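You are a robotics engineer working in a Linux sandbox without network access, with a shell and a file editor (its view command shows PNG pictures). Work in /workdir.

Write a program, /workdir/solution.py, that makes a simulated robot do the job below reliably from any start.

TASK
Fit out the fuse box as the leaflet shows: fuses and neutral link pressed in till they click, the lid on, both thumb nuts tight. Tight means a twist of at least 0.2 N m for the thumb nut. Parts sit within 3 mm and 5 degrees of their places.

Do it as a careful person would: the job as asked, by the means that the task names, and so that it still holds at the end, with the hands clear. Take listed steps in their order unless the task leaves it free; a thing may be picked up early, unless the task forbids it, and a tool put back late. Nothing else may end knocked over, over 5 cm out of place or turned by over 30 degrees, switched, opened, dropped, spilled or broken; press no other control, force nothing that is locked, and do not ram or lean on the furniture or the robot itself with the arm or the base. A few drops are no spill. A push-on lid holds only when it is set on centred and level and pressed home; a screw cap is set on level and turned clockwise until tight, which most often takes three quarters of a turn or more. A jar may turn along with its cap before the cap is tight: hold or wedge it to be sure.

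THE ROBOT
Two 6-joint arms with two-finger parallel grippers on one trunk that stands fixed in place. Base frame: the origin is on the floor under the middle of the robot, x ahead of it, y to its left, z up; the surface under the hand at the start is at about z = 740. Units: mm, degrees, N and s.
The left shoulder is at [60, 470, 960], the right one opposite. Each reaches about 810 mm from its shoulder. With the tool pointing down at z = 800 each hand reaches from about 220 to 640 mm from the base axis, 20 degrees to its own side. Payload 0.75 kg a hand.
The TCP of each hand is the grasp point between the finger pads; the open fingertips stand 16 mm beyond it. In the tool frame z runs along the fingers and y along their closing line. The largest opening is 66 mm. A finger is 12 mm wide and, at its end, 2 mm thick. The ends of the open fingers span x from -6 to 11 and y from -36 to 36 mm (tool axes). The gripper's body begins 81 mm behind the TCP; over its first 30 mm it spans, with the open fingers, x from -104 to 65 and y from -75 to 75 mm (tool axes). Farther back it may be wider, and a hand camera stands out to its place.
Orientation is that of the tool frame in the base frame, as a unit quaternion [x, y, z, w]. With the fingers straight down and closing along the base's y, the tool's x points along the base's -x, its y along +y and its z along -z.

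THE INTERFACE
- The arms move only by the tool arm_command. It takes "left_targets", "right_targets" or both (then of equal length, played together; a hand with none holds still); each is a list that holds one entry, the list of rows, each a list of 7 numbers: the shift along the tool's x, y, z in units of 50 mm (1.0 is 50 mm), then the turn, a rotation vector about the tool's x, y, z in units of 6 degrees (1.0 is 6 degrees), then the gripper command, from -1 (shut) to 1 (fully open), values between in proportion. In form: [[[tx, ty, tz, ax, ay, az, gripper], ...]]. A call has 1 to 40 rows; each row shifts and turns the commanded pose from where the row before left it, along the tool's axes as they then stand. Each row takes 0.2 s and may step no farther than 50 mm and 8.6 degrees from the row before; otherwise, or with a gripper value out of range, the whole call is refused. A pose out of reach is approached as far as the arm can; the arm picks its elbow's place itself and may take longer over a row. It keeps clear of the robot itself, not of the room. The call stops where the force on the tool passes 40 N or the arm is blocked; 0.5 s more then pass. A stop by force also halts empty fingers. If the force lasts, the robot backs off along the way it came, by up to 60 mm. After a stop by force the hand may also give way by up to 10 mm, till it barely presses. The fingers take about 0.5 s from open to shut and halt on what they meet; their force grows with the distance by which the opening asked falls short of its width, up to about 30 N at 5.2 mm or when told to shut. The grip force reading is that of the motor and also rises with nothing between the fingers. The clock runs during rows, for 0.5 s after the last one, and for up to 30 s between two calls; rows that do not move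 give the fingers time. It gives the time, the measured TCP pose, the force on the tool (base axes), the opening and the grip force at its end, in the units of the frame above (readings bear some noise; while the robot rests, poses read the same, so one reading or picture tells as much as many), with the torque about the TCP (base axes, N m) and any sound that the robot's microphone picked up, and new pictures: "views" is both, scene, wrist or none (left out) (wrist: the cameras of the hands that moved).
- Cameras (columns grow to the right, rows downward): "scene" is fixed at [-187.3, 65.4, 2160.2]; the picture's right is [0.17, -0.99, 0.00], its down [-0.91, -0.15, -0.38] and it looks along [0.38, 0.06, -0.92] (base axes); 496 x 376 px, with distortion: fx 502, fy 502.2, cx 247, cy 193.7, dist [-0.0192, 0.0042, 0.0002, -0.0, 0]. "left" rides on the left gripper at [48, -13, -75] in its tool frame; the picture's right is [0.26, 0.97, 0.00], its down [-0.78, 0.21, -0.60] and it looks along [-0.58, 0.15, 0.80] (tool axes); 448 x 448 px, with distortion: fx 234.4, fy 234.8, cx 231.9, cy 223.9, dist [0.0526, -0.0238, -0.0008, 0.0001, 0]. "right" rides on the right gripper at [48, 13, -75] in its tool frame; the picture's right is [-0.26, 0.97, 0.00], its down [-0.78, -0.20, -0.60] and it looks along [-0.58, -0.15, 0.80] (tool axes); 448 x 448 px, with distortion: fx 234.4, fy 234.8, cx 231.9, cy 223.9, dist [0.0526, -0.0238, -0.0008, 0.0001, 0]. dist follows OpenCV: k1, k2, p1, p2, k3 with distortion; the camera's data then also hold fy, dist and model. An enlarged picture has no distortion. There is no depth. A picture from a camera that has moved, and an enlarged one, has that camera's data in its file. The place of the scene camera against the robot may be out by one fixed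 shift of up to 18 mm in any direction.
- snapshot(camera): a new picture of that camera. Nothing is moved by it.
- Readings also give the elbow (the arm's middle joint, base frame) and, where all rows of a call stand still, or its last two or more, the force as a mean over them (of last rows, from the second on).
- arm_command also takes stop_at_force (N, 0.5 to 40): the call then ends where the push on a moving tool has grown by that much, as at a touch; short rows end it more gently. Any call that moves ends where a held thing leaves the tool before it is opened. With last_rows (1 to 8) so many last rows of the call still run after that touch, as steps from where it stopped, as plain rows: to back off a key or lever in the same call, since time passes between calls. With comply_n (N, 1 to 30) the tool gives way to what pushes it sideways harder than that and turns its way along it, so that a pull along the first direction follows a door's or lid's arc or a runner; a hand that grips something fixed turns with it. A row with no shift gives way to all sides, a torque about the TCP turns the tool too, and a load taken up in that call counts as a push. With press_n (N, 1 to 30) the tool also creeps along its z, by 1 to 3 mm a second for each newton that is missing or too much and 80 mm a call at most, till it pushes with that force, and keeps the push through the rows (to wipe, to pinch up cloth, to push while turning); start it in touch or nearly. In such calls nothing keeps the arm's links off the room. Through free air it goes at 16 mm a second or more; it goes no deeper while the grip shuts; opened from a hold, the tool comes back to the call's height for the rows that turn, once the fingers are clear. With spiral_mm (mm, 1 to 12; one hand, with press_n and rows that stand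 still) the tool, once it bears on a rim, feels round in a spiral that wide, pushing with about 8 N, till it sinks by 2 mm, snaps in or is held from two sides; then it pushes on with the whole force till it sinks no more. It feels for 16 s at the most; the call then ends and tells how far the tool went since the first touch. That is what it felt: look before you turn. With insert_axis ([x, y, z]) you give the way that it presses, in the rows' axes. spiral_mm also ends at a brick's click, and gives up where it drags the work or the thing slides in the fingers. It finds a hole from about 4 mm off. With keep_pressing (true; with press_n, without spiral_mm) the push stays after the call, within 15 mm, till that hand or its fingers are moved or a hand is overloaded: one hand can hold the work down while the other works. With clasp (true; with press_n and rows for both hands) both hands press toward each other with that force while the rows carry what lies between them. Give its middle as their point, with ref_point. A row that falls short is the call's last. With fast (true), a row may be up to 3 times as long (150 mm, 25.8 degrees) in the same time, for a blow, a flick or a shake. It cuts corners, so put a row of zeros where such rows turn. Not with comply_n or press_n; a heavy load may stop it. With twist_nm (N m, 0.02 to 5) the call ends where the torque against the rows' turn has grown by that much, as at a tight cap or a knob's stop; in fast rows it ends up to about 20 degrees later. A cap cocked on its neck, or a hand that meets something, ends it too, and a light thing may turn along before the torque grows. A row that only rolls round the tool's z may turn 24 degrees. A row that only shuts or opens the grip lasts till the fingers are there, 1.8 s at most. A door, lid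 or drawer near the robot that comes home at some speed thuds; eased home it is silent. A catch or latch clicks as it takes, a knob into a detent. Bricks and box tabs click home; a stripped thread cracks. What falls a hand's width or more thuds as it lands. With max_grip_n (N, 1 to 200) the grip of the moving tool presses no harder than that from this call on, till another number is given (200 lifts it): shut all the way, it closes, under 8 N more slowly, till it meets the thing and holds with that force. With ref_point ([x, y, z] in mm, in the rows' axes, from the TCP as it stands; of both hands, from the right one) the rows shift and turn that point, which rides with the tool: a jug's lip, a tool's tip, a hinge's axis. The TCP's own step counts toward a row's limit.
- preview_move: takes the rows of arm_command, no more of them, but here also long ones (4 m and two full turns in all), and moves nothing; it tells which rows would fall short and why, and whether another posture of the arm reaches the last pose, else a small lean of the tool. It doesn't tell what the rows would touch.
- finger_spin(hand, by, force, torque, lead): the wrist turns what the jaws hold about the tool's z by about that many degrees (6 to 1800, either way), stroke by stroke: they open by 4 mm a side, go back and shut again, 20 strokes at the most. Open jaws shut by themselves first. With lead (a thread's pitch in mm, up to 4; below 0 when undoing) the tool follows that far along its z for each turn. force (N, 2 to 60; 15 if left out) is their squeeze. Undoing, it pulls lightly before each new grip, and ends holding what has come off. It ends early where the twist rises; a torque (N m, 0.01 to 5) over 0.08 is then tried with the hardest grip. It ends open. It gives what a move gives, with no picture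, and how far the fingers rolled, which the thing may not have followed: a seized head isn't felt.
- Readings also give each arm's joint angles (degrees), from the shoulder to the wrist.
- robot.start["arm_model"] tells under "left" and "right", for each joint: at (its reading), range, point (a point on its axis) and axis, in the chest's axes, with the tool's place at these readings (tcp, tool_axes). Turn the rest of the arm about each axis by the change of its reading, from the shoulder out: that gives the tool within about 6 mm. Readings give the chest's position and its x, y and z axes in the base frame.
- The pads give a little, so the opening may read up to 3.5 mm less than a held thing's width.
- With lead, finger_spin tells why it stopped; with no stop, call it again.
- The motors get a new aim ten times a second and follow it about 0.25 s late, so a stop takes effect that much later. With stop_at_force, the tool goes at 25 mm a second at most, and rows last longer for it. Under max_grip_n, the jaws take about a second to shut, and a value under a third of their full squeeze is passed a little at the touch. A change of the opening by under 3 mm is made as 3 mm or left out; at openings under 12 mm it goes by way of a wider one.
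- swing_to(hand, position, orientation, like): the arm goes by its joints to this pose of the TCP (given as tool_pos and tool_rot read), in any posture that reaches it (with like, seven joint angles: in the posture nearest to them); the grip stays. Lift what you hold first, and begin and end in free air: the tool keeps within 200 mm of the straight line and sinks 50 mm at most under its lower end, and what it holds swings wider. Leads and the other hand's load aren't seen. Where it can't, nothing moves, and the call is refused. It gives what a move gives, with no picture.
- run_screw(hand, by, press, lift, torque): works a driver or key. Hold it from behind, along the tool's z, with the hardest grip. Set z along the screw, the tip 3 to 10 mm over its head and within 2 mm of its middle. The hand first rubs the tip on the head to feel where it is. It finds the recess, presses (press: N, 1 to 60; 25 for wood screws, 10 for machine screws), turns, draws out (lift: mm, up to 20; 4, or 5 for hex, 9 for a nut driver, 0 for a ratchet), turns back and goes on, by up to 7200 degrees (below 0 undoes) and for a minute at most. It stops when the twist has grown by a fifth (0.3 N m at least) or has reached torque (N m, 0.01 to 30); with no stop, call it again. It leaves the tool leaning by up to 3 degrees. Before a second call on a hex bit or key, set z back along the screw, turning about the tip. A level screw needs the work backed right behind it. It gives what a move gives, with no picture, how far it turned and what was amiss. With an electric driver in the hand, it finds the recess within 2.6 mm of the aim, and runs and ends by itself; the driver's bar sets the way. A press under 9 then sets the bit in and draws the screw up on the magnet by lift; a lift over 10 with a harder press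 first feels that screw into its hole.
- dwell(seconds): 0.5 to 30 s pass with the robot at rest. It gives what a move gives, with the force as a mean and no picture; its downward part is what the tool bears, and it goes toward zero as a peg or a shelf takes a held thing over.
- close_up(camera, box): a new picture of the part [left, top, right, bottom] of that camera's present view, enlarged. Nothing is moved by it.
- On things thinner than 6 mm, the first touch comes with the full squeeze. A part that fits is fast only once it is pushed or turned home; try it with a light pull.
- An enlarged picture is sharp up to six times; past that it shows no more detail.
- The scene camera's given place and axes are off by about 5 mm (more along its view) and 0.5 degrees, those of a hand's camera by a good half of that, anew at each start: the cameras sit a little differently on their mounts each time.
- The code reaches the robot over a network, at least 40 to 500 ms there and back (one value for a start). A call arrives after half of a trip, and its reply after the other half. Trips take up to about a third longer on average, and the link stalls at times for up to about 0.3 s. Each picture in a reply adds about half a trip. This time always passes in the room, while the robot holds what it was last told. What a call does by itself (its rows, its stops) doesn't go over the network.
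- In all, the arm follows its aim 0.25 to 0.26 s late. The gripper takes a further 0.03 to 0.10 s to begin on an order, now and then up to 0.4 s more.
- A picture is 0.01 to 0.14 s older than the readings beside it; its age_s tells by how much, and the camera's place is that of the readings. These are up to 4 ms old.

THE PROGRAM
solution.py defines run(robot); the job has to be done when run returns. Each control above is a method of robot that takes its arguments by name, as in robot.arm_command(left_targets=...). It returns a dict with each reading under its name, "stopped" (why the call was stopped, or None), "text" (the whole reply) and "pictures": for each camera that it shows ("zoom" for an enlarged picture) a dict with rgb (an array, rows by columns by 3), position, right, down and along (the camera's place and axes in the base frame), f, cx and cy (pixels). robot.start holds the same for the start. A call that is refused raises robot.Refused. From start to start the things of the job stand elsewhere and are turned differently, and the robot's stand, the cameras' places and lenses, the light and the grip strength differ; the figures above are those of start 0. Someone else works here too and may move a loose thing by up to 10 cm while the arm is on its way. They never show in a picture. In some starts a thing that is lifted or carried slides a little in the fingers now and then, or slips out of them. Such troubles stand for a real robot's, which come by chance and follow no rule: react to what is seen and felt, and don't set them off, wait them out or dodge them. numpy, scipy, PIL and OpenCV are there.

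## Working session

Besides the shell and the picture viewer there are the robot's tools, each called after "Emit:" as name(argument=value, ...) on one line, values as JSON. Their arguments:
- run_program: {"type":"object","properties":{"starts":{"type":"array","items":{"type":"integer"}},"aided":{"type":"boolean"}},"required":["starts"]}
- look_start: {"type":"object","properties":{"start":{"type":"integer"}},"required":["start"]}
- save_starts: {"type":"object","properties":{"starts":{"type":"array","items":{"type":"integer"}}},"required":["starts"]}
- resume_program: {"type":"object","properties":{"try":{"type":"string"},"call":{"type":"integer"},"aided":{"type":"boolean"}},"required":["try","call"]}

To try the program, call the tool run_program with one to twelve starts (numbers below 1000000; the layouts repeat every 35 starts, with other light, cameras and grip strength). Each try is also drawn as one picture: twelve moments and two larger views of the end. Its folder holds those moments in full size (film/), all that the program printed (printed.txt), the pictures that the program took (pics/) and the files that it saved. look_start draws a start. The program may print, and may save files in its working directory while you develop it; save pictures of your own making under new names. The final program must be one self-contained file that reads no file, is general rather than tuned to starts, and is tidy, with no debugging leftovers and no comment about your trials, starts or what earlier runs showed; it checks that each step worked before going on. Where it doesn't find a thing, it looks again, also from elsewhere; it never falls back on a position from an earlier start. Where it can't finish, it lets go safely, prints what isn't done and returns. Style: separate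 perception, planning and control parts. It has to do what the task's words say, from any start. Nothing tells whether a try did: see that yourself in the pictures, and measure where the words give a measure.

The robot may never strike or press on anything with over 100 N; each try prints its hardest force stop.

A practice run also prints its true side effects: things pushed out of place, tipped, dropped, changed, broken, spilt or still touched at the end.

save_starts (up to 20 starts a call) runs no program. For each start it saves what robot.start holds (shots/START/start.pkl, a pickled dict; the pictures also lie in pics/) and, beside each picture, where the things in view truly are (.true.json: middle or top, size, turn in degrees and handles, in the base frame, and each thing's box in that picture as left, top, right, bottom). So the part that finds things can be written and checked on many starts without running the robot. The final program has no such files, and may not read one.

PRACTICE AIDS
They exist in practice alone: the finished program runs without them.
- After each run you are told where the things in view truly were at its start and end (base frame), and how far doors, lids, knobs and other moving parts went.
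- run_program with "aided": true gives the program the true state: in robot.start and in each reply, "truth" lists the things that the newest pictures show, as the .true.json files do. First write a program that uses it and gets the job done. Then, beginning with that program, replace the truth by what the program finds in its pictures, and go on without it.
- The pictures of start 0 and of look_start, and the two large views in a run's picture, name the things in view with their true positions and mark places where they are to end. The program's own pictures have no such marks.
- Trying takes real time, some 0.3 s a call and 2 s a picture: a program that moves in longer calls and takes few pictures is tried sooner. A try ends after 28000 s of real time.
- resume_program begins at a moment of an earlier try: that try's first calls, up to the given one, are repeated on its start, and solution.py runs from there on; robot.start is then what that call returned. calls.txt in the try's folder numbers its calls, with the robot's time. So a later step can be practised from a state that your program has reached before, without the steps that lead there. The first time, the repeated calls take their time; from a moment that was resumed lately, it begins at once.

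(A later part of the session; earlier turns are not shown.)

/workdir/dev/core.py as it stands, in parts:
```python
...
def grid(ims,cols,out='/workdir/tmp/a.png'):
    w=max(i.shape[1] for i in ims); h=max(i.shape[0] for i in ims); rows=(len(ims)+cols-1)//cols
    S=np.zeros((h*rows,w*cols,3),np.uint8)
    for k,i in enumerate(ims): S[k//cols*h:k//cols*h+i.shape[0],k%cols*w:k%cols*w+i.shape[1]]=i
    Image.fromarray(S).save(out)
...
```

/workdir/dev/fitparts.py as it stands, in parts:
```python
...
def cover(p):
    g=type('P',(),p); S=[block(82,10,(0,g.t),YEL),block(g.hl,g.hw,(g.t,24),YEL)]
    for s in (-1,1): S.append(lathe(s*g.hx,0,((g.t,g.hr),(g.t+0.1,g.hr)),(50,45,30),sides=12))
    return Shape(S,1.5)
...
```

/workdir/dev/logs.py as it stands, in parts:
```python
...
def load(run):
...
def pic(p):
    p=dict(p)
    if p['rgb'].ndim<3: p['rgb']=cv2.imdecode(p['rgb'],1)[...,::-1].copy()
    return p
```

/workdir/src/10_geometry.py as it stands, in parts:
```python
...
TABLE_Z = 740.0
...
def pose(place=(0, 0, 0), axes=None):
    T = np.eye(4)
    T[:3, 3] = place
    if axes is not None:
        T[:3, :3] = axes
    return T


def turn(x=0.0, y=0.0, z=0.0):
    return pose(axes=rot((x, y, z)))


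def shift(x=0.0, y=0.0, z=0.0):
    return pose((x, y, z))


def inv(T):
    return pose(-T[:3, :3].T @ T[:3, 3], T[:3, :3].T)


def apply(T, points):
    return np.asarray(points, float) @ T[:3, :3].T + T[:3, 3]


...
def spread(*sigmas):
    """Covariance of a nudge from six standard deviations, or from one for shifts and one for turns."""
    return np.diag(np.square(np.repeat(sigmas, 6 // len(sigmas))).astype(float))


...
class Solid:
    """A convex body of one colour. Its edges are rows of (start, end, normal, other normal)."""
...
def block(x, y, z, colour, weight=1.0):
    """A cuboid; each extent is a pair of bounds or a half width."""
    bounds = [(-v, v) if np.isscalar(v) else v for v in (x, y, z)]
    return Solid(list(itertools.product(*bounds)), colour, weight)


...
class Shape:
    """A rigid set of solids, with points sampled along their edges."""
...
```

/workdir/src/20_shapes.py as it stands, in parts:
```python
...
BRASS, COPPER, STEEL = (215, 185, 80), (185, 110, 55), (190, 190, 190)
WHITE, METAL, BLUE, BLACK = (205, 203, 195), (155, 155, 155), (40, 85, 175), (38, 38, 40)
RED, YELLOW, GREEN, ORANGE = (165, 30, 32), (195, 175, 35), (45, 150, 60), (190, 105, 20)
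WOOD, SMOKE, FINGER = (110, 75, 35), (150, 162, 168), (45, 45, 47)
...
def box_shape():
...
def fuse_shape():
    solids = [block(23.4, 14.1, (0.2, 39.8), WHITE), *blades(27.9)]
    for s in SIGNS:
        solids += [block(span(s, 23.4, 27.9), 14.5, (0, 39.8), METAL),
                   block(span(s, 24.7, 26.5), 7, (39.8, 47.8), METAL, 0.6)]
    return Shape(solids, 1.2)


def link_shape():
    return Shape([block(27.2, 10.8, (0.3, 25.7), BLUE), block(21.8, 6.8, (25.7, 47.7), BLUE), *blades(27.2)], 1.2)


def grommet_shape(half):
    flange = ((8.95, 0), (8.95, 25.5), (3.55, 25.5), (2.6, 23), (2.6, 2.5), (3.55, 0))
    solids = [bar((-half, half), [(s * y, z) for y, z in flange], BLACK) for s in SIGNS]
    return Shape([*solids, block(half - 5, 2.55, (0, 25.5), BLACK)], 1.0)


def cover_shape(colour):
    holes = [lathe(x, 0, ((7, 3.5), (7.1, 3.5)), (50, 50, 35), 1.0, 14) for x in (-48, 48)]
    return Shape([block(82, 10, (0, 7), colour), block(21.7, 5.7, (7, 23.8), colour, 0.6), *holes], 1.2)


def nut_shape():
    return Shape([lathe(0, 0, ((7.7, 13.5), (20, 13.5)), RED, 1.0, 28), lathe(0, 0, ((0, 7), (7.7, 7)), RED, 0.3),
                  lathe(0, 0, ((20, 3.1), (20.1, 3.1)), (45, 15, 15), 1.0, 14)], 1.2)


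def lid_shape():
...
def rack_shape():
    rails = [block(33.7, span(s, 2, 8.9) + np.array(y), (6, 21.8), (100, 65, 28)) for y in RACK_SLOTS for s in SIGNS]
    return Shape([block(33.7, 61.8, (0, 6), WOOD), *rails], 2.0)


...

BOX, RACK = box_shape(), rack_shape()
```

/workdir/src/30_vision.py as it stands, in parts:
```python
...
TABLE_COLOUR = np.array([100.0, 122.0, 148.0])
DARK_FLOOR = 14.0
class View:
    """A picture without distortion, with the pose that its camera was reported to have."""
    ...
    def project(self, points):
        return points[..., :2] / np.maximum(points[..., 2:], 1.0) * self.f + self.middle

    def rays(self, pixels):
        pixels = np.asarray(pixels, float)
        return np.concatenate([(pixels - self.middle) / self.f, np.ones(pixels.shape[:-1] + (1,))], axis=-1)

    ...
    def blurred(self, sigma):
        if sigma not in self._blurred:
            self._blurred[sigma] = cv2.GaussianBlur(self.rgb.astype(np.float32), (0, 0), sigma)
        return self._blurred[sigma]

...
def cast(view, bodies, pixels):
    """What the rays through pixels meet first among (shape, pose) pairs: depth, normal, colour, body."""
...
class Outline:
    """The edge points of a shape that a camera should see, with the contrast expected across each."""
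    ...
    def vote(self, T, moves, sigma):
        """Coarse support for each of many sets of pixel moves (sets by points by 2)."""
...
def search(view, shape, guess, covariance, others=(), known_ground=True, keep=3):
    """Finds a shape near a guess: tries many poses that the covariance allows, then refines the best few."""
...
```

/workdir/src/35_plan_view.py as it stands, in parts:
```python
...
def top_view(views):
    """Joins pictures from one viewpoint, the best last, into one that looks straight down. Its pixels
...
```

```bash
cd /workdir; cat src/60_drive.py dev/core.py dev/rec.py dev/logs.py dev/e4.py
```

```text
# =====================================================================================
# Control, first layer: one arm's motors. Postures here are the ones that the motors read.
# =====================================================================================

ROW_SHIFT, ROW_TURN, CALL_ROWS = 50.0, 6.0, 40
FULL_GAP = 66.0


def read_tool(reply, side):
    return pose(reply[side + "_tool_pos"], Rotation.from_quat(reply[side + "_tool_rot"]).as_matrix())


class Drive:
    """Leads the joints through postures. A joint trails its command by an amount that depends on the way
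    it turns; that lag is predicted, learnt from each free move and added to the command."""

    def __init__(self, robot, side):
        self.robot, self.side = robot, side
        self.kinematics = Kinematics(robot.start, side)
        self.command, self.jaws = None, 1.0
        self.learnt = np.zeros((2, 6))
        self.take(robot.start)

    def take(self, reply):
        self.reply = reply
        self.tool = read_tool(reply, self.side)
        self.posture = self.kinematics.inverse(self.tool)
        self.gap = reply[self.side + "_finger_gap"]
        self.force = np.array(reply[self.side + "_force"])
        return reply

    def lag(self, q, way):
        """Command less posture for joints that turn backward (-1), turn forward (1) or rest (0)."""
        weight = self.kinematics.weight(q)
        middle = np.array([0, -0.2, 0, 0, 0, 0]) - weight * (0, 0.11, 0.125, 0.6, 0, 0)
        half = np.array([0.17, 0.16, 0, 0.18, 0.22, 0.2]) + np.abs(weight) * (0, 0.09, 0.13, 0, 0, 0)
        return middle + self.learnt.mean(axis=0) + way * (half + (self.learnt[1] - self.learnt[0]) / 2)

    def anchor(self):
        """Makes the commanded pose known again. The hand has to be in free air."""
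        T = self.kinematics.forward(self.posture + self.lag(self.posture, 0))
        self.take(self.robot.swing_to(hand=self.side, position=T[:3, 3].tolist(),
                                      orientation=Rotation.from_matrix(T[:3, :3]).as_quat().tolist()))
        self.command = T

    def send(self, commands, **options):
        """Plays commanded poses, a row each. Tells whether they were played to the end."""
        for first in range(0, len(commands), CALL_ROWS):
            rows, last = [], self.command
            for T in commands[first:first + CALL_ROWS]:
                step = inv(last) @ T
                rows.append([*(step[:3, 3] / ROW_SHIFT).tolist(), *(rotvec(step[:3, :3]) / ROW_TURN).tolist(), self.jaws])
                last = T
            extra = {k: v for k, v in options.items() if k != "views" or first + CALL_ROWS >= len(commands)}
            reply = self.take(self.robot.arm_command(**{self.side + "_targets": [rows]}, **extra))
            self.command = last
            if reply["stopped"]:
                return False
        return True

    def follow(self, path, free=True, **options):
        """Goes through the postures of a path and comes to rest at the last."""
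        path = np.asarray(path)
        steps = np.diff(np.vstack([self.posture, path]), axis=0)
        moved = np.abs(steps).sum(axis=0) > 0.02
        ways = np.sign(steps) * moved
        aims = [q + self.lag(q, way) for q, way in zip(path, ways)]
        aims += [aims[-1], path[-1] + self.lag(path[-1], 0)]
        done = self.send(self.kinematics.forward(np.array(aims)), **options)
        if done and free:
            missed = np.clip(path[-1] - self.posture, -0.4, 0.4)
            for edge, way in enumerate(SIGNS):
                self.learnt[edge] += missed * np.where(ways[-1] == way, 0.55, 0.25) * moved
        return done
import glob, sys, os
sys.path.insert(0,'/workdir/dev')
for _f in sorted(glob.glob('/workdir/src/*.py')):
    exec(compile(open(_f).read(), _f, 'exec'))
from logs import load, pic
import json, pickle
from PIL import Image
np.set_printoptions(precision=2, suppress=True, linewidth=170)
def ldpic(f):
    f=f[:-4] if f.endswith('.png') else f
    if not f.startswith('/'): 
        r,n=f.split('/'); f=sorted(glob.glob(f'/workdir/runs/{r}*/pics/{n}*.png'))[0][:-4]
    z=json.load(open(f+'.json')); z['rgb']=np.array(Image.open(f+'.png').convert('RGB')); return z
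def overlay(view, items, scale=1.5, gain=1.0, text=None, others=None):
    im=cv2.resize(np.clip(view.rgb*float(gain),0,255).astype(np.uint8),None,fx=scale,fy=scale,interpolation=cv2.INTER_CUBIC)
    for k,(shape,T) in enumerate(items):
        o=Outline(view,shape,T,items[:k]+items[k+1:]+list(others or []),3000)
        if not len(o): continue
        _,px,ac=o.place(T); off,q=o.measure(T,3)
        for p,a,e,qq in zip(px,ac,off,q):
            p=(p+0.5)*scale-0.5
            cv2.circle(im,(int(p[0]*16),int(p[1]*16)),12,(0,255,0) if abs(e)<1.5 and qq>0.3 else (255,0,255),-1,cv2.LINE_AA,4)
    if text: cv2.putText(im,text,(4,16),0,0.5,(255,255,0),1,cv2.LINE_AA)
    return im
def grid(ims,cols,out='/workdir/tmp/a.png'):
    w=max(i.shape[1] for i in ims); h=max(i.shape[0] for i in ims); rows=(len(ims)+cols-1)//cols
    S=np.zeros((h*rows,w*cols,3),np.uint8)
    for k,i in enumerate(ims): S[k//cols*h:k//cols*h+i.shape[0],k%cols*w:k%cols*w+i.shape[1]]=i
    Image.fromarray(S).save(out)
def bundle(make, p, free, obs, poses, priors=None, reaches=(6,4,3,2,2), psig=3.0, known_ground=True, verbose=True):
    """obs: list of dict(view, g=pose index, arg=make argument, others, pre=fixed transform before pose, post=after). priors: {g:(T,cov)}"""
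    from scipy.spatial import cKDTree
    p=dict(p); poses=list(poses); n=len(free); p0=dict(p); priors=priors or {}
    for reach in reaches:
        cache={}
        blocks=[]
        for ob in obs:
            arg=ob.get('arg'); mk=(lambda q:make(q)) if arg is None else (lambda q:make(q,arg))
            if arg not in cache:
                sh=mk(p); Ds=[]
                for k in free:
                    a=mk({**p,k:p[k]+0.02})
                    d,ix=cKDTree(np.c_[a.sample,a.first+a.second]).query(np.c_[sh.sample,sh.first+sh.second])
                    D=a.sample[ix]-sh.sample; D-=np.sum(D*sh.tangent,1)[:,None]*sh.tangent; D[np.linalg.norm(D,axis=1)>0.3]=0; Ds.append(D)
                cache[arg]=sh,Ds
            sh,Ds=cache[arg]; v=ob['view']; pre=ob.get('pre',np.eye(4)); T=pre@poses[ob['g']]
            o=Outline(v,sh,T,ob.get('others',()),4000,known_ground)
            if len(o)<8: continue
            off,q=o.measure(T,reach*ob.get('rs',1)); J=o.jacobian(T)@reframe(pre[:3,:3]); _,px,ac=o.place(T)
            Jp=np.array([np.sum((v.project(apply(T,o.point+D[o.index]))-px)*ac,1)/0.02 for D in Ds]).reshape(n,len(o)).T
            blocks.append((ob['g'],off,q*o.weight*ob.get('w',1),J,Jp,ob.get('rs',1)))
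        m=n+6*len(poses); x=np.zeros(m)
        for sc in (reach,0.5*reach,0.35*reach,0.35*reach):
            H=np.diag(np.r_[np.full(n,1/psig**2),np.tile(np.repeat(1/np.square([30,10.]),3),len(poses))]); g=np.zeros(m)
            g[:n]=np.array([p0[k]-p[k] for k in free])/psig**2
            for i,(T0,cov) in priors.items():
                ix=n+6*i+np.arange(6); I=np.linalg.inv(cov); H[np.ix_(ix,ix)]+=I; g[ix]-=I@between(T0,poses[i])
            for i,off,w,J,Jp,rs in blocks:
                ix=np.r_[np.arange(n),n+6*i+np.arange(6)]; A=np.c_[Jp,J]
                w=w/(1+((off-A@x[ix])/sc/rs)**2)**2
                H[np.ix_(ix,ix)]+=A.T*w@A; g[ix]+=A.T@(w*off)
            x=np.linalg.solve(H,g)
        for j,k in enumerate(free): p[k]+=x[j]
        poses=[nudge(T,x[n+6*i:n+6*i+6]) for i,T in enumerate(poses)]
    sd=np.sqrt(np.diag(np.linalg.inv(H)))[:n]
    if verbose: print(', '.join(f'{k}={p[k]:.2f}'+(f'(±{s:.1f})' if s>0.15 else '') for k,s in zip(free,sd)))
    return p,poses
def tool(r,side): return pose(r[side+'_tool_pos'],Rotation.from_quat(r[side+'_tool_rot']).as_matrix())

# ---------------------------------------------------------------- development recorder
import pickle as _pickle
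class _Rec:
    def __init__(self, robot):
        self._r = robot
        self.start = robot.start
        self.Refused = robot.Refused
        self._f = open('log.pkl', 'wb')
        self.n = 0
        self._dump('start', {}, robot.start)
    def _dump(self, name, kw, rep):
        out = dict(rep)
        if rep.get('pictures'):
            import cv2
            out['pictures'] = {k: {a: (cv2.imencode('.jpg', b[..., ::-1], [1, 97, cv2.IMWRITE_JPEG_SAMPLING_FACTOR, cv2.IMWRITE_JPEG_SAMPLING_FACTOR_444])[1] if a == 'rgb' else b) for a, b in v.items()} for k, v in rep['pictures'].items()}
        _pickle.dump((self.n, name, kw, out), self._f); self._f.flush()
    def note(self, tag, **kw):
        _pickle.dump((self.n, 'note:' + tag, kw, {}), self._f); self._f.flush()
    def __getattr__(self, name):
        fn = getattr(self._r, name)
        def call(**kw):
            self.n += 1
            rep = fn(**kw)
            self._dump(name, kw, rep)
            return rep
        return call
import pickle, cv2, glob, numpy as np
def load(run):
    if not run.startswith('/'):
        run = sorted(glob.glob(f'/workdir/runs/{run}*'))[-1]
    out=[]
    with open(run+'/log.pkl','rb') as f:
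        while True:
            try: out.append(pickle.load(f))
            except EOFError: break
    return out
def pic(p):
    p=dict(p)
    if p['rgb'].ndim<3: p['rgb']=cv2.imdecode(p['rgb'],1)[...,::-1].copy()
    return p

DOWN=np.diag([-1.,1,-1])
np.set_printoptions(precision=2, suppress=True, linewidth=170)
def run(robot):
    import time; t0=time.time()
    robot=_Rec(robot)
    D={s:Drive(robot,s) for s in ('left','right')}
    def jgo(d,T):
        q=d.kinematics.inverse(T); n=1
        while True:
            P=d.kinematics.forward(np.linspace(d.posture,q,n+1)); e=np.array([between(a,b) for a,b in zip(P,P[1:])])
            if np.linalg.norm(e[:,:3],axis=1).max()<34 and np.linalg.norm(e[:,3:],axis=1).max()<6: break
            n+=1
        d.follow(np.linspace(d.posture,q,n+1)[1:]); return between(T,d.tool)
    def line(d,T,step):
        e=between(d.tool,T); n=int(max(1,np.ceil(np.linalg.norm(e[:3])/step)))
        d.follow(d.kinematics.inverse(np.array([nudge(d.tool,e*(k+1)/n) for k in range(n)]))); return between(T,d.tool)
    for s,y in (('left',1),('right',-1)):
        D[s].anchor(); jgo(D[s],pose([D[s].tool[0,3],D[s].tool[1,3],1080],DOWN)); print(jgo(D[s],pose([220,760*y,1100],rot([0,0,60*y])@DOWN)))
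    v=View(robot.snapshot(camera='scene')['pictures']['scene'])
    pts=np.array([(x,y,740) for x in range(210,741,20) for y in range(-470,771,20)],float)
    px=v.project(apply(inv(v.pose),pts)); px=px[v.shows(px,0)]
    w,h=v.size*0.3*v.f/450
    x0=px[:,0].min()
    while x0<px[:,0].max():
        col=px[(px[:,0]>=x0)&(px[:,0]<x0+w)]; y0=col[:,1].min()
        while y0<col[:,1].max():
            a,b=min(x0,v.size[0]-w),min(y0,v.size[1]-h)
            robot.close_up(camera='scene',box=[int(a),int(b),int(a+w),int(b+h)]); y0+=h-3
        x0+=w-3
    print('survey',time.time()-t0,robot.n)
    rng=np.random.default_rng(0)
    d=D['left']
    for T0 in (pose([420,200,930],DOWN),pose([480,60,930],rot([-15,-20,0])@rot([0,0,130])@DOWN)):
        print('far',jgo(d,T0)); print('again',line(d,T0,10))
        for size in (8,3,1,1,0.5,3,1,20,1):
            T=nudge(d.tool,np.r_[unit(rng.normal(size=3))*size,rng.normal(size=3)*min(size,3)*0.3])
            print(size,line(d,T,10))
        T=nudge(d.tool,np.r_[0,0,-25,0,0,0]); print('down',line(d,T,5)); 
        print('rest',between(T,read_tool(robot.dwell(seconds=2),'left')),d.learnt.ravel())
        jgo(d,nudge(d.tool,np.r_[0,0,50,0,0,0]))
    print('end',time.time()-t0,robot.n)
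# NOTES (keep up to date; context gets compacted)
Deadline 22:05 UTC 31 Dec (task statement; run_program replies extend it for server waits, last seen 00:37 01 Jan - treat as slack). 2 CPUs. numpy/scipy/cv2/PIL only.
```

View /workdir/start0/pics/000_scene.png

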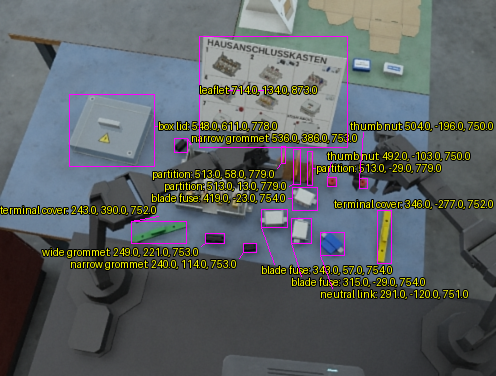

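```bash
cd /workdir; cat dev/t4.py dev/t3.py; python3 -c "
import sys; sys.path.insert(0,'dev')
from logs import *
L=load('007_start0')
print(L[0][3].keys())
for t in L[0][3].get('truth',[]): print(t)
print([(n,name) for n,name,kw,r in L][:20])
"; ls shots/0 shots/0/pics
```

```text
from core import *
import time
ims=[]
for s in (0,9,14,15):
    log=load(f'007_start{s}'); vs=[View(pic(list(r['pictures'].values())[0])) for n,nm,kw,r in log if nm in('snapshot','close_up')]
    t=time.time(); top=top_view(vs); print(time.time()-t,len(vs),[ round(v.f/(v.pose[2,3]-740),2) for v in vs[:2]])
    ims.append(top.rgb)
grid(ims[:2],1); grid(ims[2:],1,'/workdir/tmp/b.png')
from core import *
data=[]
for s in (0,1,2,3,8,9,10,12,14,15):
    log=load(f'007_start{s}'); K=Kinematics(log[0][3],'left'); q=None; seq=[]
    for n,nm,kw,r in log:
        if nm=='swing_to' and kw['hand']=='left': C=pose(kw['position'],Rotation.from_quat(kw['orientation']).as_matrix()); q=K.inverse(tool(r,'left'))
        if nm=='arm_command' and 'left_targets' in kw:
            Cs=[]
            for row in kw['left_targets'][0]: C=C@pose(np.array(row[:3])*50,rot(np.array(row[3:6])*6)); Cs.append(C)
            edge,mid=K.inverse(Cs[-2]),K.inverse(Cs[-1]); q1=K.inverse(tool(r,'left'))
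            if 30<q1[5]<45 and q1[0]>0: seq.append((q,edge,mid,q1,len(Cs),np.array(r['left_joint angles'])[REAL_JOINTS]))
            q=q1
    data.append(seq)
for j in (0,1,2,4):
    print('joint',j)
    for seq in data[:4]:
        print('  moved',np.array([q1[j]-q[j] for q,e,m,q1,n,jr in seq[1:]]))
        print('  lag  ',np.array([e[j]-q1[j] for q,e,m,q1,n,jr in seq[1:]]))
for j in range(6):
    out=[]
    for seq in data:
        for sg in (-1,1):
            v=np.array([(e[j]-q1[j],q1[j]-q[j]) for q,e,m,q1,n,jr in seq[1:] if (e[j]-m[j])*sg>0.05 and (q1[j]-q[j])*sg>0.04])
            out.append((v[:,0].mean(),v[:,0].std()) if len(v)>1 else (np.nan,np.nan))
    out=np.array(out).reshape(-1,2,2); print(j,'neg',out[:,0,0],'pos',out[:,1,0],'sd',np.nanmean(out[:,:,1],0))
print(K.weight(seq[1][0]))
dict_keys(['stopped', 'text', 'clock', 'left_tool_pos', 'left_tool_rot', 'left_force', 'left_torque', 'left_finger_gap', 'left_gripper_force', 'left_joint angles', 'left_elbow', 'right_tool_pos', 'right_tool_rot', 'right_force', 'right_torque', 'right_finger_gap', 'right_gripper_force', 'right_joint angles', 'right_elbow', 'chest position', 'chest axes', 'truth', 'pictures', 'arm_model'])
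{'name': 'wide grommet', 'centre': [249.0, 221.0, 753.0], 'size': [54.0, 18.0, 26.0], 'yaw': 95.0, 'tilt': 0, 'foot_top_z': [740.0, 765.0]}
{'name': 'narrow grommet', 'centre': [536.0, 386.0, 753.0], 'size': [38.0, 18.0, 26.0], 'yaw': -31.0, 'tilt': 0, 'foot_top_z': [740.0, 765.0]}
{'name': 'narrow grommet', 'centre': [240.0, 114.0, 753.0], 'size': [38.0, 18.0, 26.0], 'yaw': -75.0, 'tilt': 0, 'foot_top_z': [740.0, 765.0]}
{'name': 'partition', 'centre': [513.0, 58.0, 779.0], 'size': [3.0, 88.0, 66.0], 'yaw': -90.0, 'tilt': 3, 'foot_top_z': [746.0, 812.0]}
{'name': 'partition', 'centre': [513.0, 13.0, 779.0], 'size': [3.0, 88.0, 66.0], 'yaw': -90.0, 'tilt': 3, 'foot_top_z': [746.0, 812.0]}
{'name': 'partition', 'centre': [513.0, -29.0, 779.0], 'size': [3.0, 88.0, 66.0], 'yaw': -90.0, 'tilt': 3, 'foot_top_z': [746.0, 812.0]}
{'name': 'terminal cover', 'centre': [346.0, -277.0, 752.0], 'size': [164.0, 20.0, 24.0], 'yaw': -4.0, 'tilt': 0, 'foot_top_z': [740.0, 764.0]}
{'name': 'terminal cover', 'centre': [243.0, 390.0, 752.0], 'size': [164.0, 20.0, 24.0], 'yaw': 118.0, 'tilt': 0, 'foot_top_z': [740.0, 764.0]}
{'name': 'box lid', 'centre': [548.0, 611.0, 778.0], 'size': [212.0, 190.0, 76.0], 'yaw': -94.0, 'tilt': 0, 'foot_top_z': [740.0, 816.0]}
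{'name': 'blade fuse', 'centre': [419.0, -23.0, 754.0], 'size': [29.0, 78.0, 48.0], 'yaw': -17.0, 'tilt': 90, 'foot_top_z': [740.0, 769.0]}
{'name': 'blade fuse', 'centre': [343.0, 57.0, 754.0], 'size': [29.0, 78.0, 48.0], 'yaw': -168.0, 'tilt': 90, 'foot_top_z': [740.0, 769.0]}
{'name': 'blade fuse', 'centre': [315.0, -29.0, 754.0], 'size': [29.0, 78.0, 48.0], 'yaw': 89.0, 'tilt': 90, 'foot_top_z': [740.0, 769.0]}
{'name': 'neutral link', 'centre': [291.0, -120.0, 751.0], 'size': [22.0, 78.0, 48.0], 'yaw': 144.0, 'tilt': 90, 'foot_top_z': [740.0, 762.0]}
{'name': 'thumb nut', 'centre': [492.0, -103.0, 750.0], 'size': [27.0, 27.0, 20.0], 'yaw': 29.0, 'tilt': 0, 'foot_top_z': [740.0, 760.0]}
{'name': 'thumb nut', 'centre': [504.0, -196.0, 750.0], 'size': [27.0, 27.0, 20.0], 'yaw': -104.0, 'tilt': 0, 'foot_top_z': [740.0, 760.0]}
{'name': 'leaflet', 'centre': [714.0, 134.0, 873.0], 'size': [420.0, 193.0, 265.0], 'yaw': -91.0, 'tilt': 0, 'foot_top_z': [740.0, 1005.0]}
[(0, 'start'), (1, 'swing_to'), (2, 'arm_command'), (3, 'arm_command'), (4, 'swing_to'), (5, 'arm_command'), (6, 'arm_command'), (7, 'snapshot'), (8, 'close_up'), (9, 'close_up'), (10, 'close_up'), (11, 'close_up'), (12, 'close_up'), (13, 'close_up'), (14, 'arm_command'), (15, 'arm_command'), (16, 'arm_command'), (17, 'arm_command'), (18, 'arm_command'), (19, 'arm_command')]
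shots/0:
pics
start.pkl

shots/0/pics:
000_left.json
000_left.png
000_left.true.json
000_right.json
000_right.png
000_right.true.json
000_scene.json
000_scene.png
000_scene.true.json
```

```bash
cd /workdir; cat > dev/t5.py <<'E'
from core import *
S=(0,1,2,3,8,9,10,12,14,15)
out={}
for s in S:
    log=load(f'007_start{s}'); vs=[View(pic(list(r['pictures'].values())[0])) for n,nm,kw,r in log if nm in('snapshot','close_up')]
    top=top_view(vs); truth=[r['truth'] for n,nm,kw,r in log if nm=='snapshot'][0]
    out[s]=(top.rgb,top.covered,top.f,top.middle,top.pose,truth)
    print(s,np.median(top.rgb[top.covered],axis=0),top.pose[:3,3],len(truth))
pickle.dump(out,open('/workdir/tmp/tops.pkl','wb'))
grid([out[s][0] for s in (1,12)],1)
E
python3 dev/t5.py
```

```text
0 [102. 122. 143.] [-187.3   65.4 2160.2] 15Traceback (most recent call last):
  File "/workdir/dev/t5.py", line 6, in <module>
    top=top_view(vs); truth=[r['truth'] for n,nm,kw,r in log if nm=='snapshot'][0]
  File "/workdir/src/35_plan_view.py", line 13, in top_view
    eye = views[0].pose[:3, 3]
          ~~~~~^^^
IndexError: list index out of range
```

View /workdir/tmp/a.png

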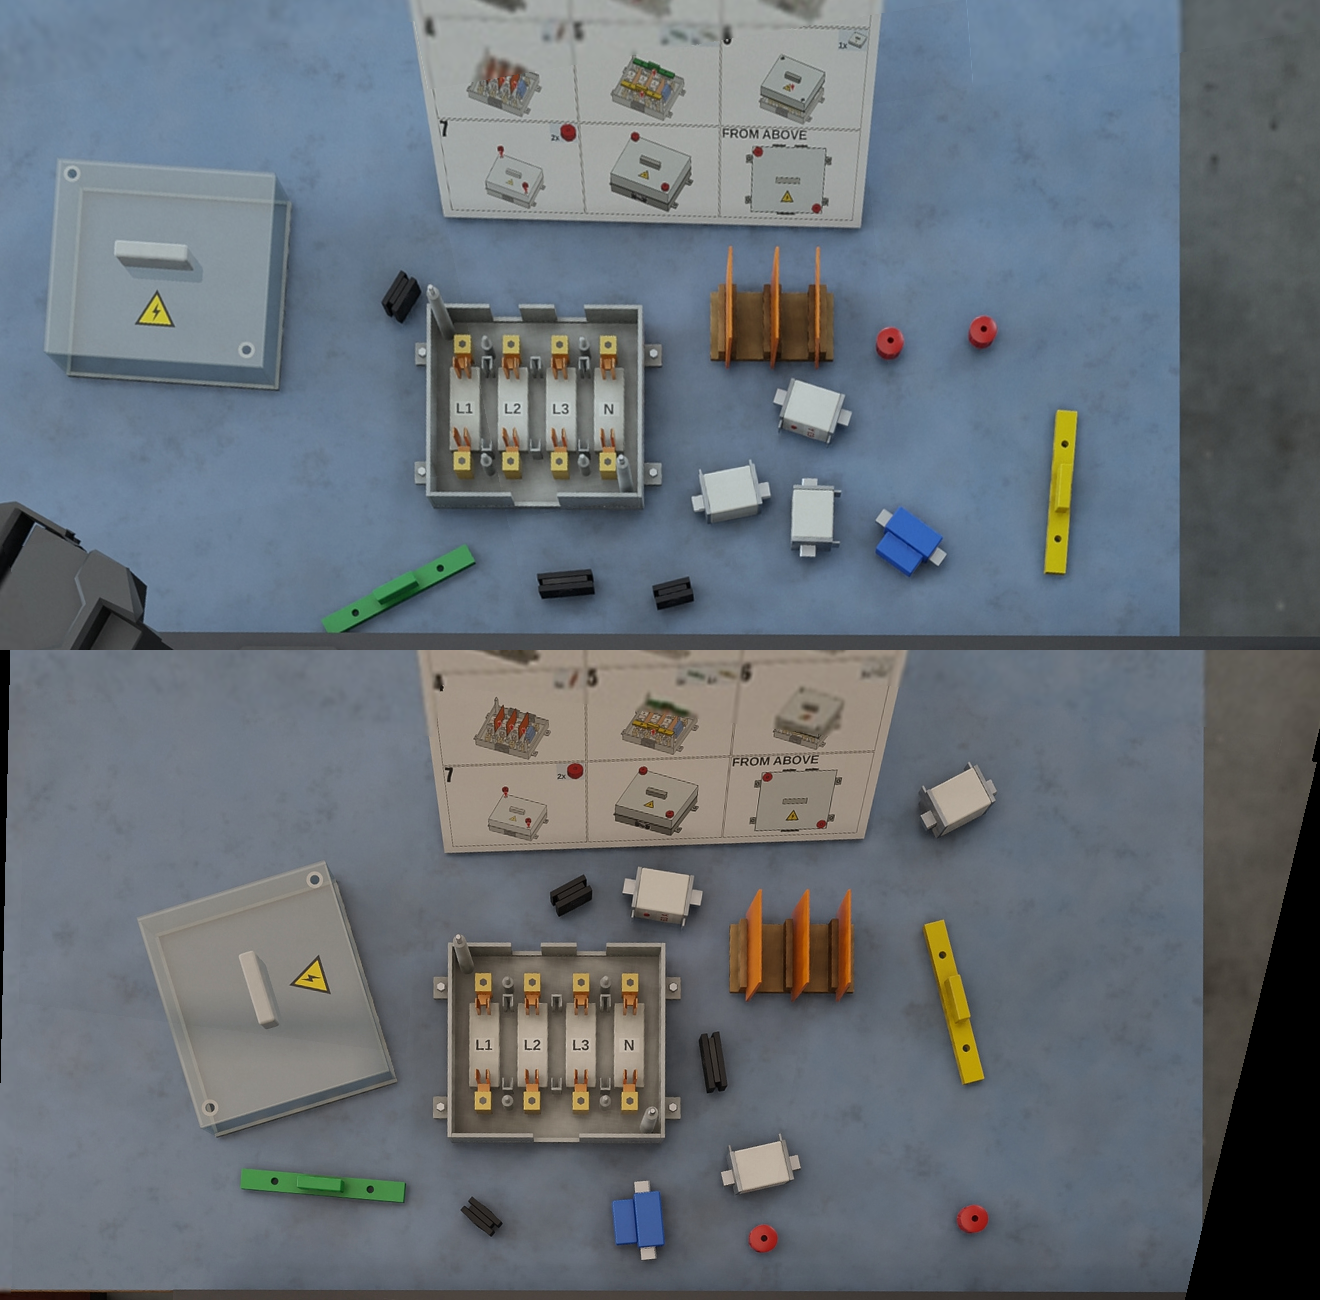

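```bash
cd /workdir; ls runs | tr '\n' ' '; sed -i "s|run = sorted(glob.glob(f'/workdir/runs/{run}\*'))\[-1\]|run = (glob.glob(f'/workdir/runs/{run}') or sorted(glob.glob(f'/workdir/runs/{run}*')))[-1]|" dev/logs.py; python3 dev/t5.py
```

```text
002_start1 003_start0 004_start0 005_start0 006_start1 006_start2 007_start0 007_start1 007_start10 007_start12 007_start14 007_start15 007_start18 007_start2 007_start3 007_start5 007_start8 007_start9 0 [102. 122. 143.] [-187.3   65.4 2160.2] 15
1 [102. 118. 133.] [-100.7  205.5 2173.9] 15
2 [107. 115. 127.] [  66.3  357.2 1913.7] 15
3 [114. 127. 135.] [ -34.   -40.  2157.5] 15
8 [111. 134. 159.] [ 189.5  216.  1894.5] 15
9 [102. 109. 119.] [ 142.1  228.2 1906.3] 15
10 [131. 142. 154.] [ 157.     4.3 1886.9] 15
12 [103. 118. 130.] [  20.5  116.6 1834.9] 15
14 [101. 111. 123.] [ 156.1  447.6 1868.5] 15
15 [116. 125. 135.] [ 148.4 -194.7 1794.9] 15
```

View /workdir/tmp/a.png

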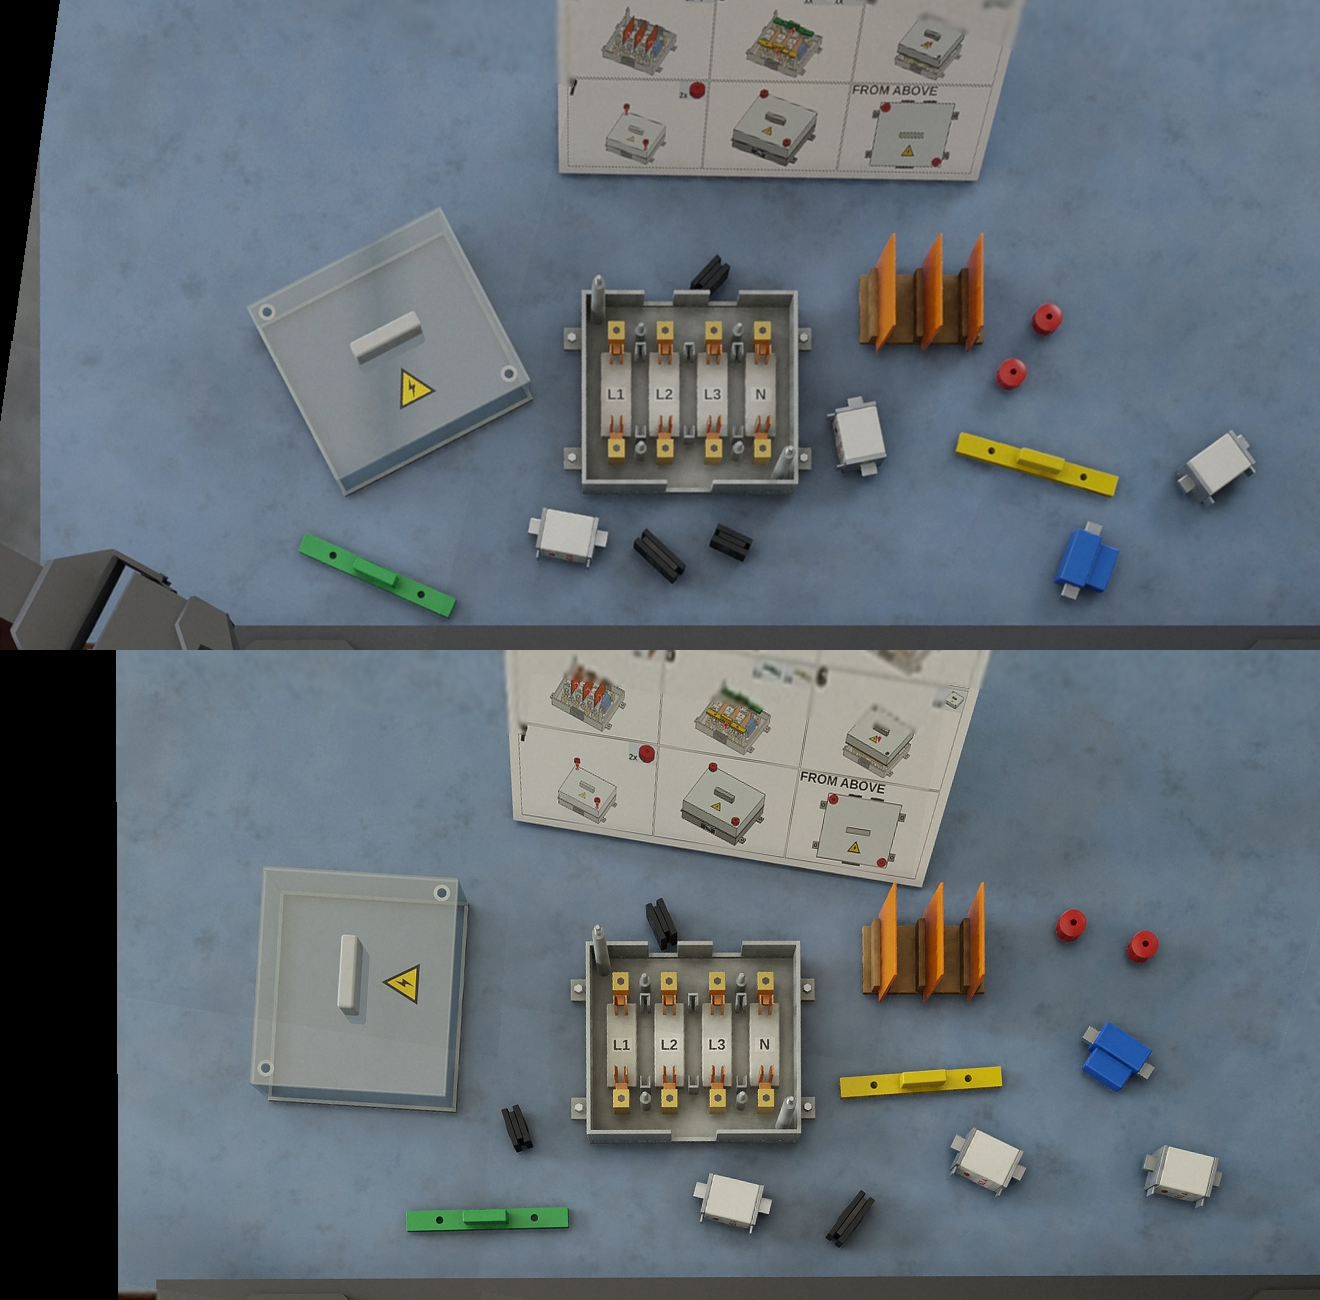

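```bash
cd /workdir; python3 - <<'E'
import re
s=open('src/20_shapes.py').read()
s=s.replace('''BOX, RACK = box_shape(), rack_shape()
''','''def leaflet_shape():
    return Shape([Solid([(x + t, y, z) for x, z in ((0, 0), (134, 265)) for t in (0, 3) for y in (-210, 210)], WHITE)], 4.0)
''')
open('src/20_shapes.py','w').write(s)
E
cat > src/25_kinds.py <<'E'


# =====================================================================================
# The kinds of things: how they can lie, by what colour they are found, how they are held.
# =====================================================================================

class Kind:
    """rests lists turns that leave the thing standing on a table, each with the headings to be told apart.
    mark is a patch to look for: its colour's name, its middle, its radius and how far off it may seem."""

    def __init__(self, name, shape, mark, rests, grips=(), twins=(0, 180)):
        self.name, self.shape, self.grips = name, shape, grips
        self.colour, self.mark, self.mark_radius, self.slack = mark
        self.twins = [turn(z=a) for a in twins]
        self.rests = [(self.grounded(T), headings) for T, headings in rests]

    def grounded(self, T):
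        """The pose raised or lowered till the thing just touches the plane z = 0."""
        return shift(z=-apply(T, self.shape.points)[:, 2].min()) @ T


UPRIGHT, ON_SIDE, UPSIDE_DOWN = turn(), turn(x=90), turn(x=180)
HALF_ROUND, ALL_ROUND, FACING = range(0, 180, 12), range(0, 360, 12), range(-30, 31, 5)

BOX = Kind("fuse box", box_shape(), ("yellow", (0, 0, 30), 55, 60), [(UPRIGHT, FACING)])
LEAFLET = Kind("leaflet", leaflet_shape(), ("pale", (40, 0, 80), 70, 130), [(UPRIGHT, FACING)])
RACK = Kind("rack", rack_shape(), ("brown", (0, 0, 25), 35, 25), [(UPRIGHT, FACING)])
LID = Kind("lid", lid_shape(), ("yellow", (-51, 0, 52.5), 8, 4), [(UPRIGHT, range(0, 360, 5))], twins=(0,))
GREEN_COVER = Kind("green cover", cover_shape(GREEN), ("green", (0, 0, 12), 35, 24), [(UPRIGHT, range(0, 180, 5))])
YELLOW_COVER = Kind("yellow cover", cover_shape(YELLOW), ("yellow", (0, 0, 12), 35, 24), [(UPRIGHT, range(0, 180, 5))])
LINK = Kind("neutral link", link_shape(), ("blue", (0, 0, 22), 16, 9), [(UPRIGHT, HALF_ROUND), (ON_SIDE, ALL_ROUND)])
FUSE = Kind("fuse", fuse_shape(), ("pale", (0, 0, 20), 16, 12), [(UPRIGHT, HALF_ROUND), (ON_SIDE, ALL_ROUND)])
NUT = Kind("thumb nut", nut_shape(), ("red", (0, 0, 14), 9, 4), [(UPRIGHT, [0])])
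WIDE_GROMMET = Kind("wide grommet", grommet_shape(27), ("black", (0, 0, 13), 12, 12), [(UPRIGHT, HALF_ROUND)])
NARROW_GROMMET = Kind("narrow grommet", grommet_shape(19), ("black", (0, 0, 13), 12, 12), [(UPRIGHT, HALF_ROUND)])
PARTITION = Kind("partition", Shape([block(44, 1.5, (0, 66), ORANGE)], 1.2), ("brown", (0, 0, 33), 25, 12),
                 [(ON_SIDE, HALF_ROUND)])
E
cat >> src/35_plan_view.py <<'E'


PALETTE = (("table", TABLE_COLOUR), ("table", 0.6 * TABLE_COLOUR), ("pale", WHITE), ("pale", (120, 122, 122)),
           ("black", BLACK), ("red", RED), ("yellow", YELLOW), ("yellow", BRASS), ("green", GREEN), ("blue", BLUE),
           ("brown", ORANGE), ("brown", WOOD), ("brown", COPPER))


def colour_names(rgb):
    """The name of the nearest known colour for each pixel; shade counts for less than hue."""
    def tint(colours):
        logs = np.log(np.asarray(colours, np.float32) + DARK_FLOOR)
        return logs - 0.75 * logs.mean(axis=-1, keepdims=True)

    tints = tint(rgb)
    distances = [np.square(tints - tint(colour)).sum(axis=-1) for _, colour in PALETTE]
    return np.array([name for name, _ in PALETTE])[np.argmin(distances, axis=0)]


def silhouette(view, bodies, margin=0):
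    """Mask of the pixels that (shape, pose) pairs cover."""
    mask = np.zeros(view.size[::-1], np.uint8)
    for shape, T in bodies:
        for solid in shape.solids:
            corners = apply(T, solid.points)
            if corners[:, 2].max() > 1:
                pixels = np.clip(view.project(corners), -2e4, 2e4).round().astype(np.int32)
                cv2.fillConvexPoly(mask, cv2.convexHull(pixels), 1)
    return cv2.dilate(mask, disc(margin)) > 0


def disc(radius):
    return cv2.getStructuringElement(cv2.MORPH_ELLIPSE, (2 * int(radius) + 1,) * 2)


class Finder:
    """Looks for things in a top view. Poses are given in the base frame, as that view has it."""

    def __init__(self, top):
        self.top, self.into = top, inv(top.pose)
        seen = top.rgb[top.covered].astype(float)
        blueness = seen[:, 2] / (seen[:, 0] + DARK_FLOOR)
        table = np.median(seen[(blueness > np.median(blueness)) & (seen.sum(axis=1) > 150)], axis=0)
        self.names = np.where(top.covered, colour_names(top.blurred(1.0) * (TABLE_COLOUR / table)), "")

    def patches(self, kind, known, count):
        """Middles of the strongest patches of a kind's colour that the known bodies don't account for."""
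        mask = (self.names == kind.colour) & ~silhouette(self.top, known, 3)
        small = cv2.resize(mask.astype(np.float32), None, fx=0.25, fy=0.25, interpolation=cv2.INTER_AREA)
        sigma = kind.mark_radius / 4
        strength = cv2.GaussianBlur(small, (0, 0), sigma) - cv2.GaussianBlur(small, (0, 0), 2.5 * sigma)
        peaks = np.argwhere((strength == cv2.dilate(strength, disc(sigma + 1))) & (strength > 0.02))
        return 4.0 * peaks[np.argsort(-strength[tuple(peaks.T)])[:count], ::-1] + 1.5

    def fill(self, kind, T, known):
        """The share of the pixels due to show the kind's colour that do so."""
        rows, columns = np.nonzero(silhouette(self.top, [(kind.shape, T)])[::2, ::2])
        _, _, colours, owner = cast(self.top, [(kind.shape, T), *known], 2.0 * np.c_[columns, rows])
        due = (owner == 0) & (colour_names(colours) == kind.colour)
        return np.mean(self.names[2 * rows[due], 2 * columns[due]] == kind.colour) if due.any() else 0.0

    def identify(self, kind, pixel, known):
        """The best pose of a thing whose mark is near a pixel, and a score from 0 to 1."""
        ray = self.top.pose[:3, :3] @ self.top.rays(pixel)
        eye = self.top.pose[:3, 3]
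        grain = 2.0 if kind.slack < 20 else 4.0
        steps = np.arange(-kind.slack, kind.slack + 1, grain)
        moves = np.array(list(itertools.product(steps, steps)))
        trials = []
        for rest, headings in kind.rests:
            for yaw in headings:
                T = shift(z=TABLE_Z) @ turn(z=yaw) @ rest
                mark = apply(T, kind.mark)
                T = self.into @ pose(eye + ray * (mark[2] - eye[2]) / ray[2] - mark) @ T
                outline = Outline(self.top, kind.shape, T, limit=140)
                if len(outline) >= 8:
                    votes = outline.vote(T, moves[:, None], grain)
                    trials.append((votes.max(), shift(*moves[votes.argmax()]) @ T))
        best = (0.0, None)
        for _, T in sorted(trials, key=lambda trial: -trial[0])[:4]:
            fit = search(self.top, kind.shape, T, spread(grain, grain, 1, 0.3, 0.3, 4), known, keep=1)
            best = max(best, (fit.support * self.fill(kind, fit.pose, known), fit.pose), key=lambda pair: pair[0])
        return best

    def find(self, kinds, bodies):
        """Finds one thing for each entry of kinds, all of one colour, among known (shape, pose) bodies.
        Gives (kind, pose, score) for those that it finds."""
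        known = [(shape, self.into @ T) for shape, T in bodies]
        options = [(*self.identify(kind, pixel, known), kind)
                   for pixel in self.patches(kinds[0], known, len(kinds) + 3) for kind in dict.fromkeys(kinds)]
        wanted, found = list(kinds), []
        for score, T, kind in sorted(options, key=lambda option: -option[0]):
            if score > 0.0 and kind in wanted:
                T = self.top.pose @ T
                middle = apply(T, kind.shape.centre)
                if all(np.linalg.norm(middle - apply(P, k.shape.centre)) > 17 for k, P, _ in found):
                    wanted.remove(kind)
                    found.append((kind, T, score))
        self.options = options
        return found
E
cat > dev/t6.py <<'E'
from core import *
import time
tops=pickle.load(open('/workdir/tmp/tops.pkl','rb'))
def mk(s):
    rgb,cov,f,mid,T,truth=tops[s]
    top=View(dict(rgb=rgb,f=f,cx=mid[0]+.5,cy=mid[1]+.5,position=T[:3,3],right=T[:3,0],down=T[:3,1],along=T[:3,2])); top.covered=cov
    return top,truth
if __name__=='__main__':
    ims=[]
    for s in (0,9,10,15):
        top,truth=mk(s); t=time.time(); F=Finder(top); print(time.time()-t)
        im=np.zeros_like(top.rgb)
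        for n,c in PALETTE[::-1]: im[F.names==n]=c
        ims.append(cv2.resize(im,None,fx=.55,fy=.55,interpolation=cv2.INTER_AREA))
    grid(ims,2)
E
python3 dev/t6.py
```

```text
0.6028804779052734
0.41844892501831055
0.41121840476989746
0.4023780822753906
```

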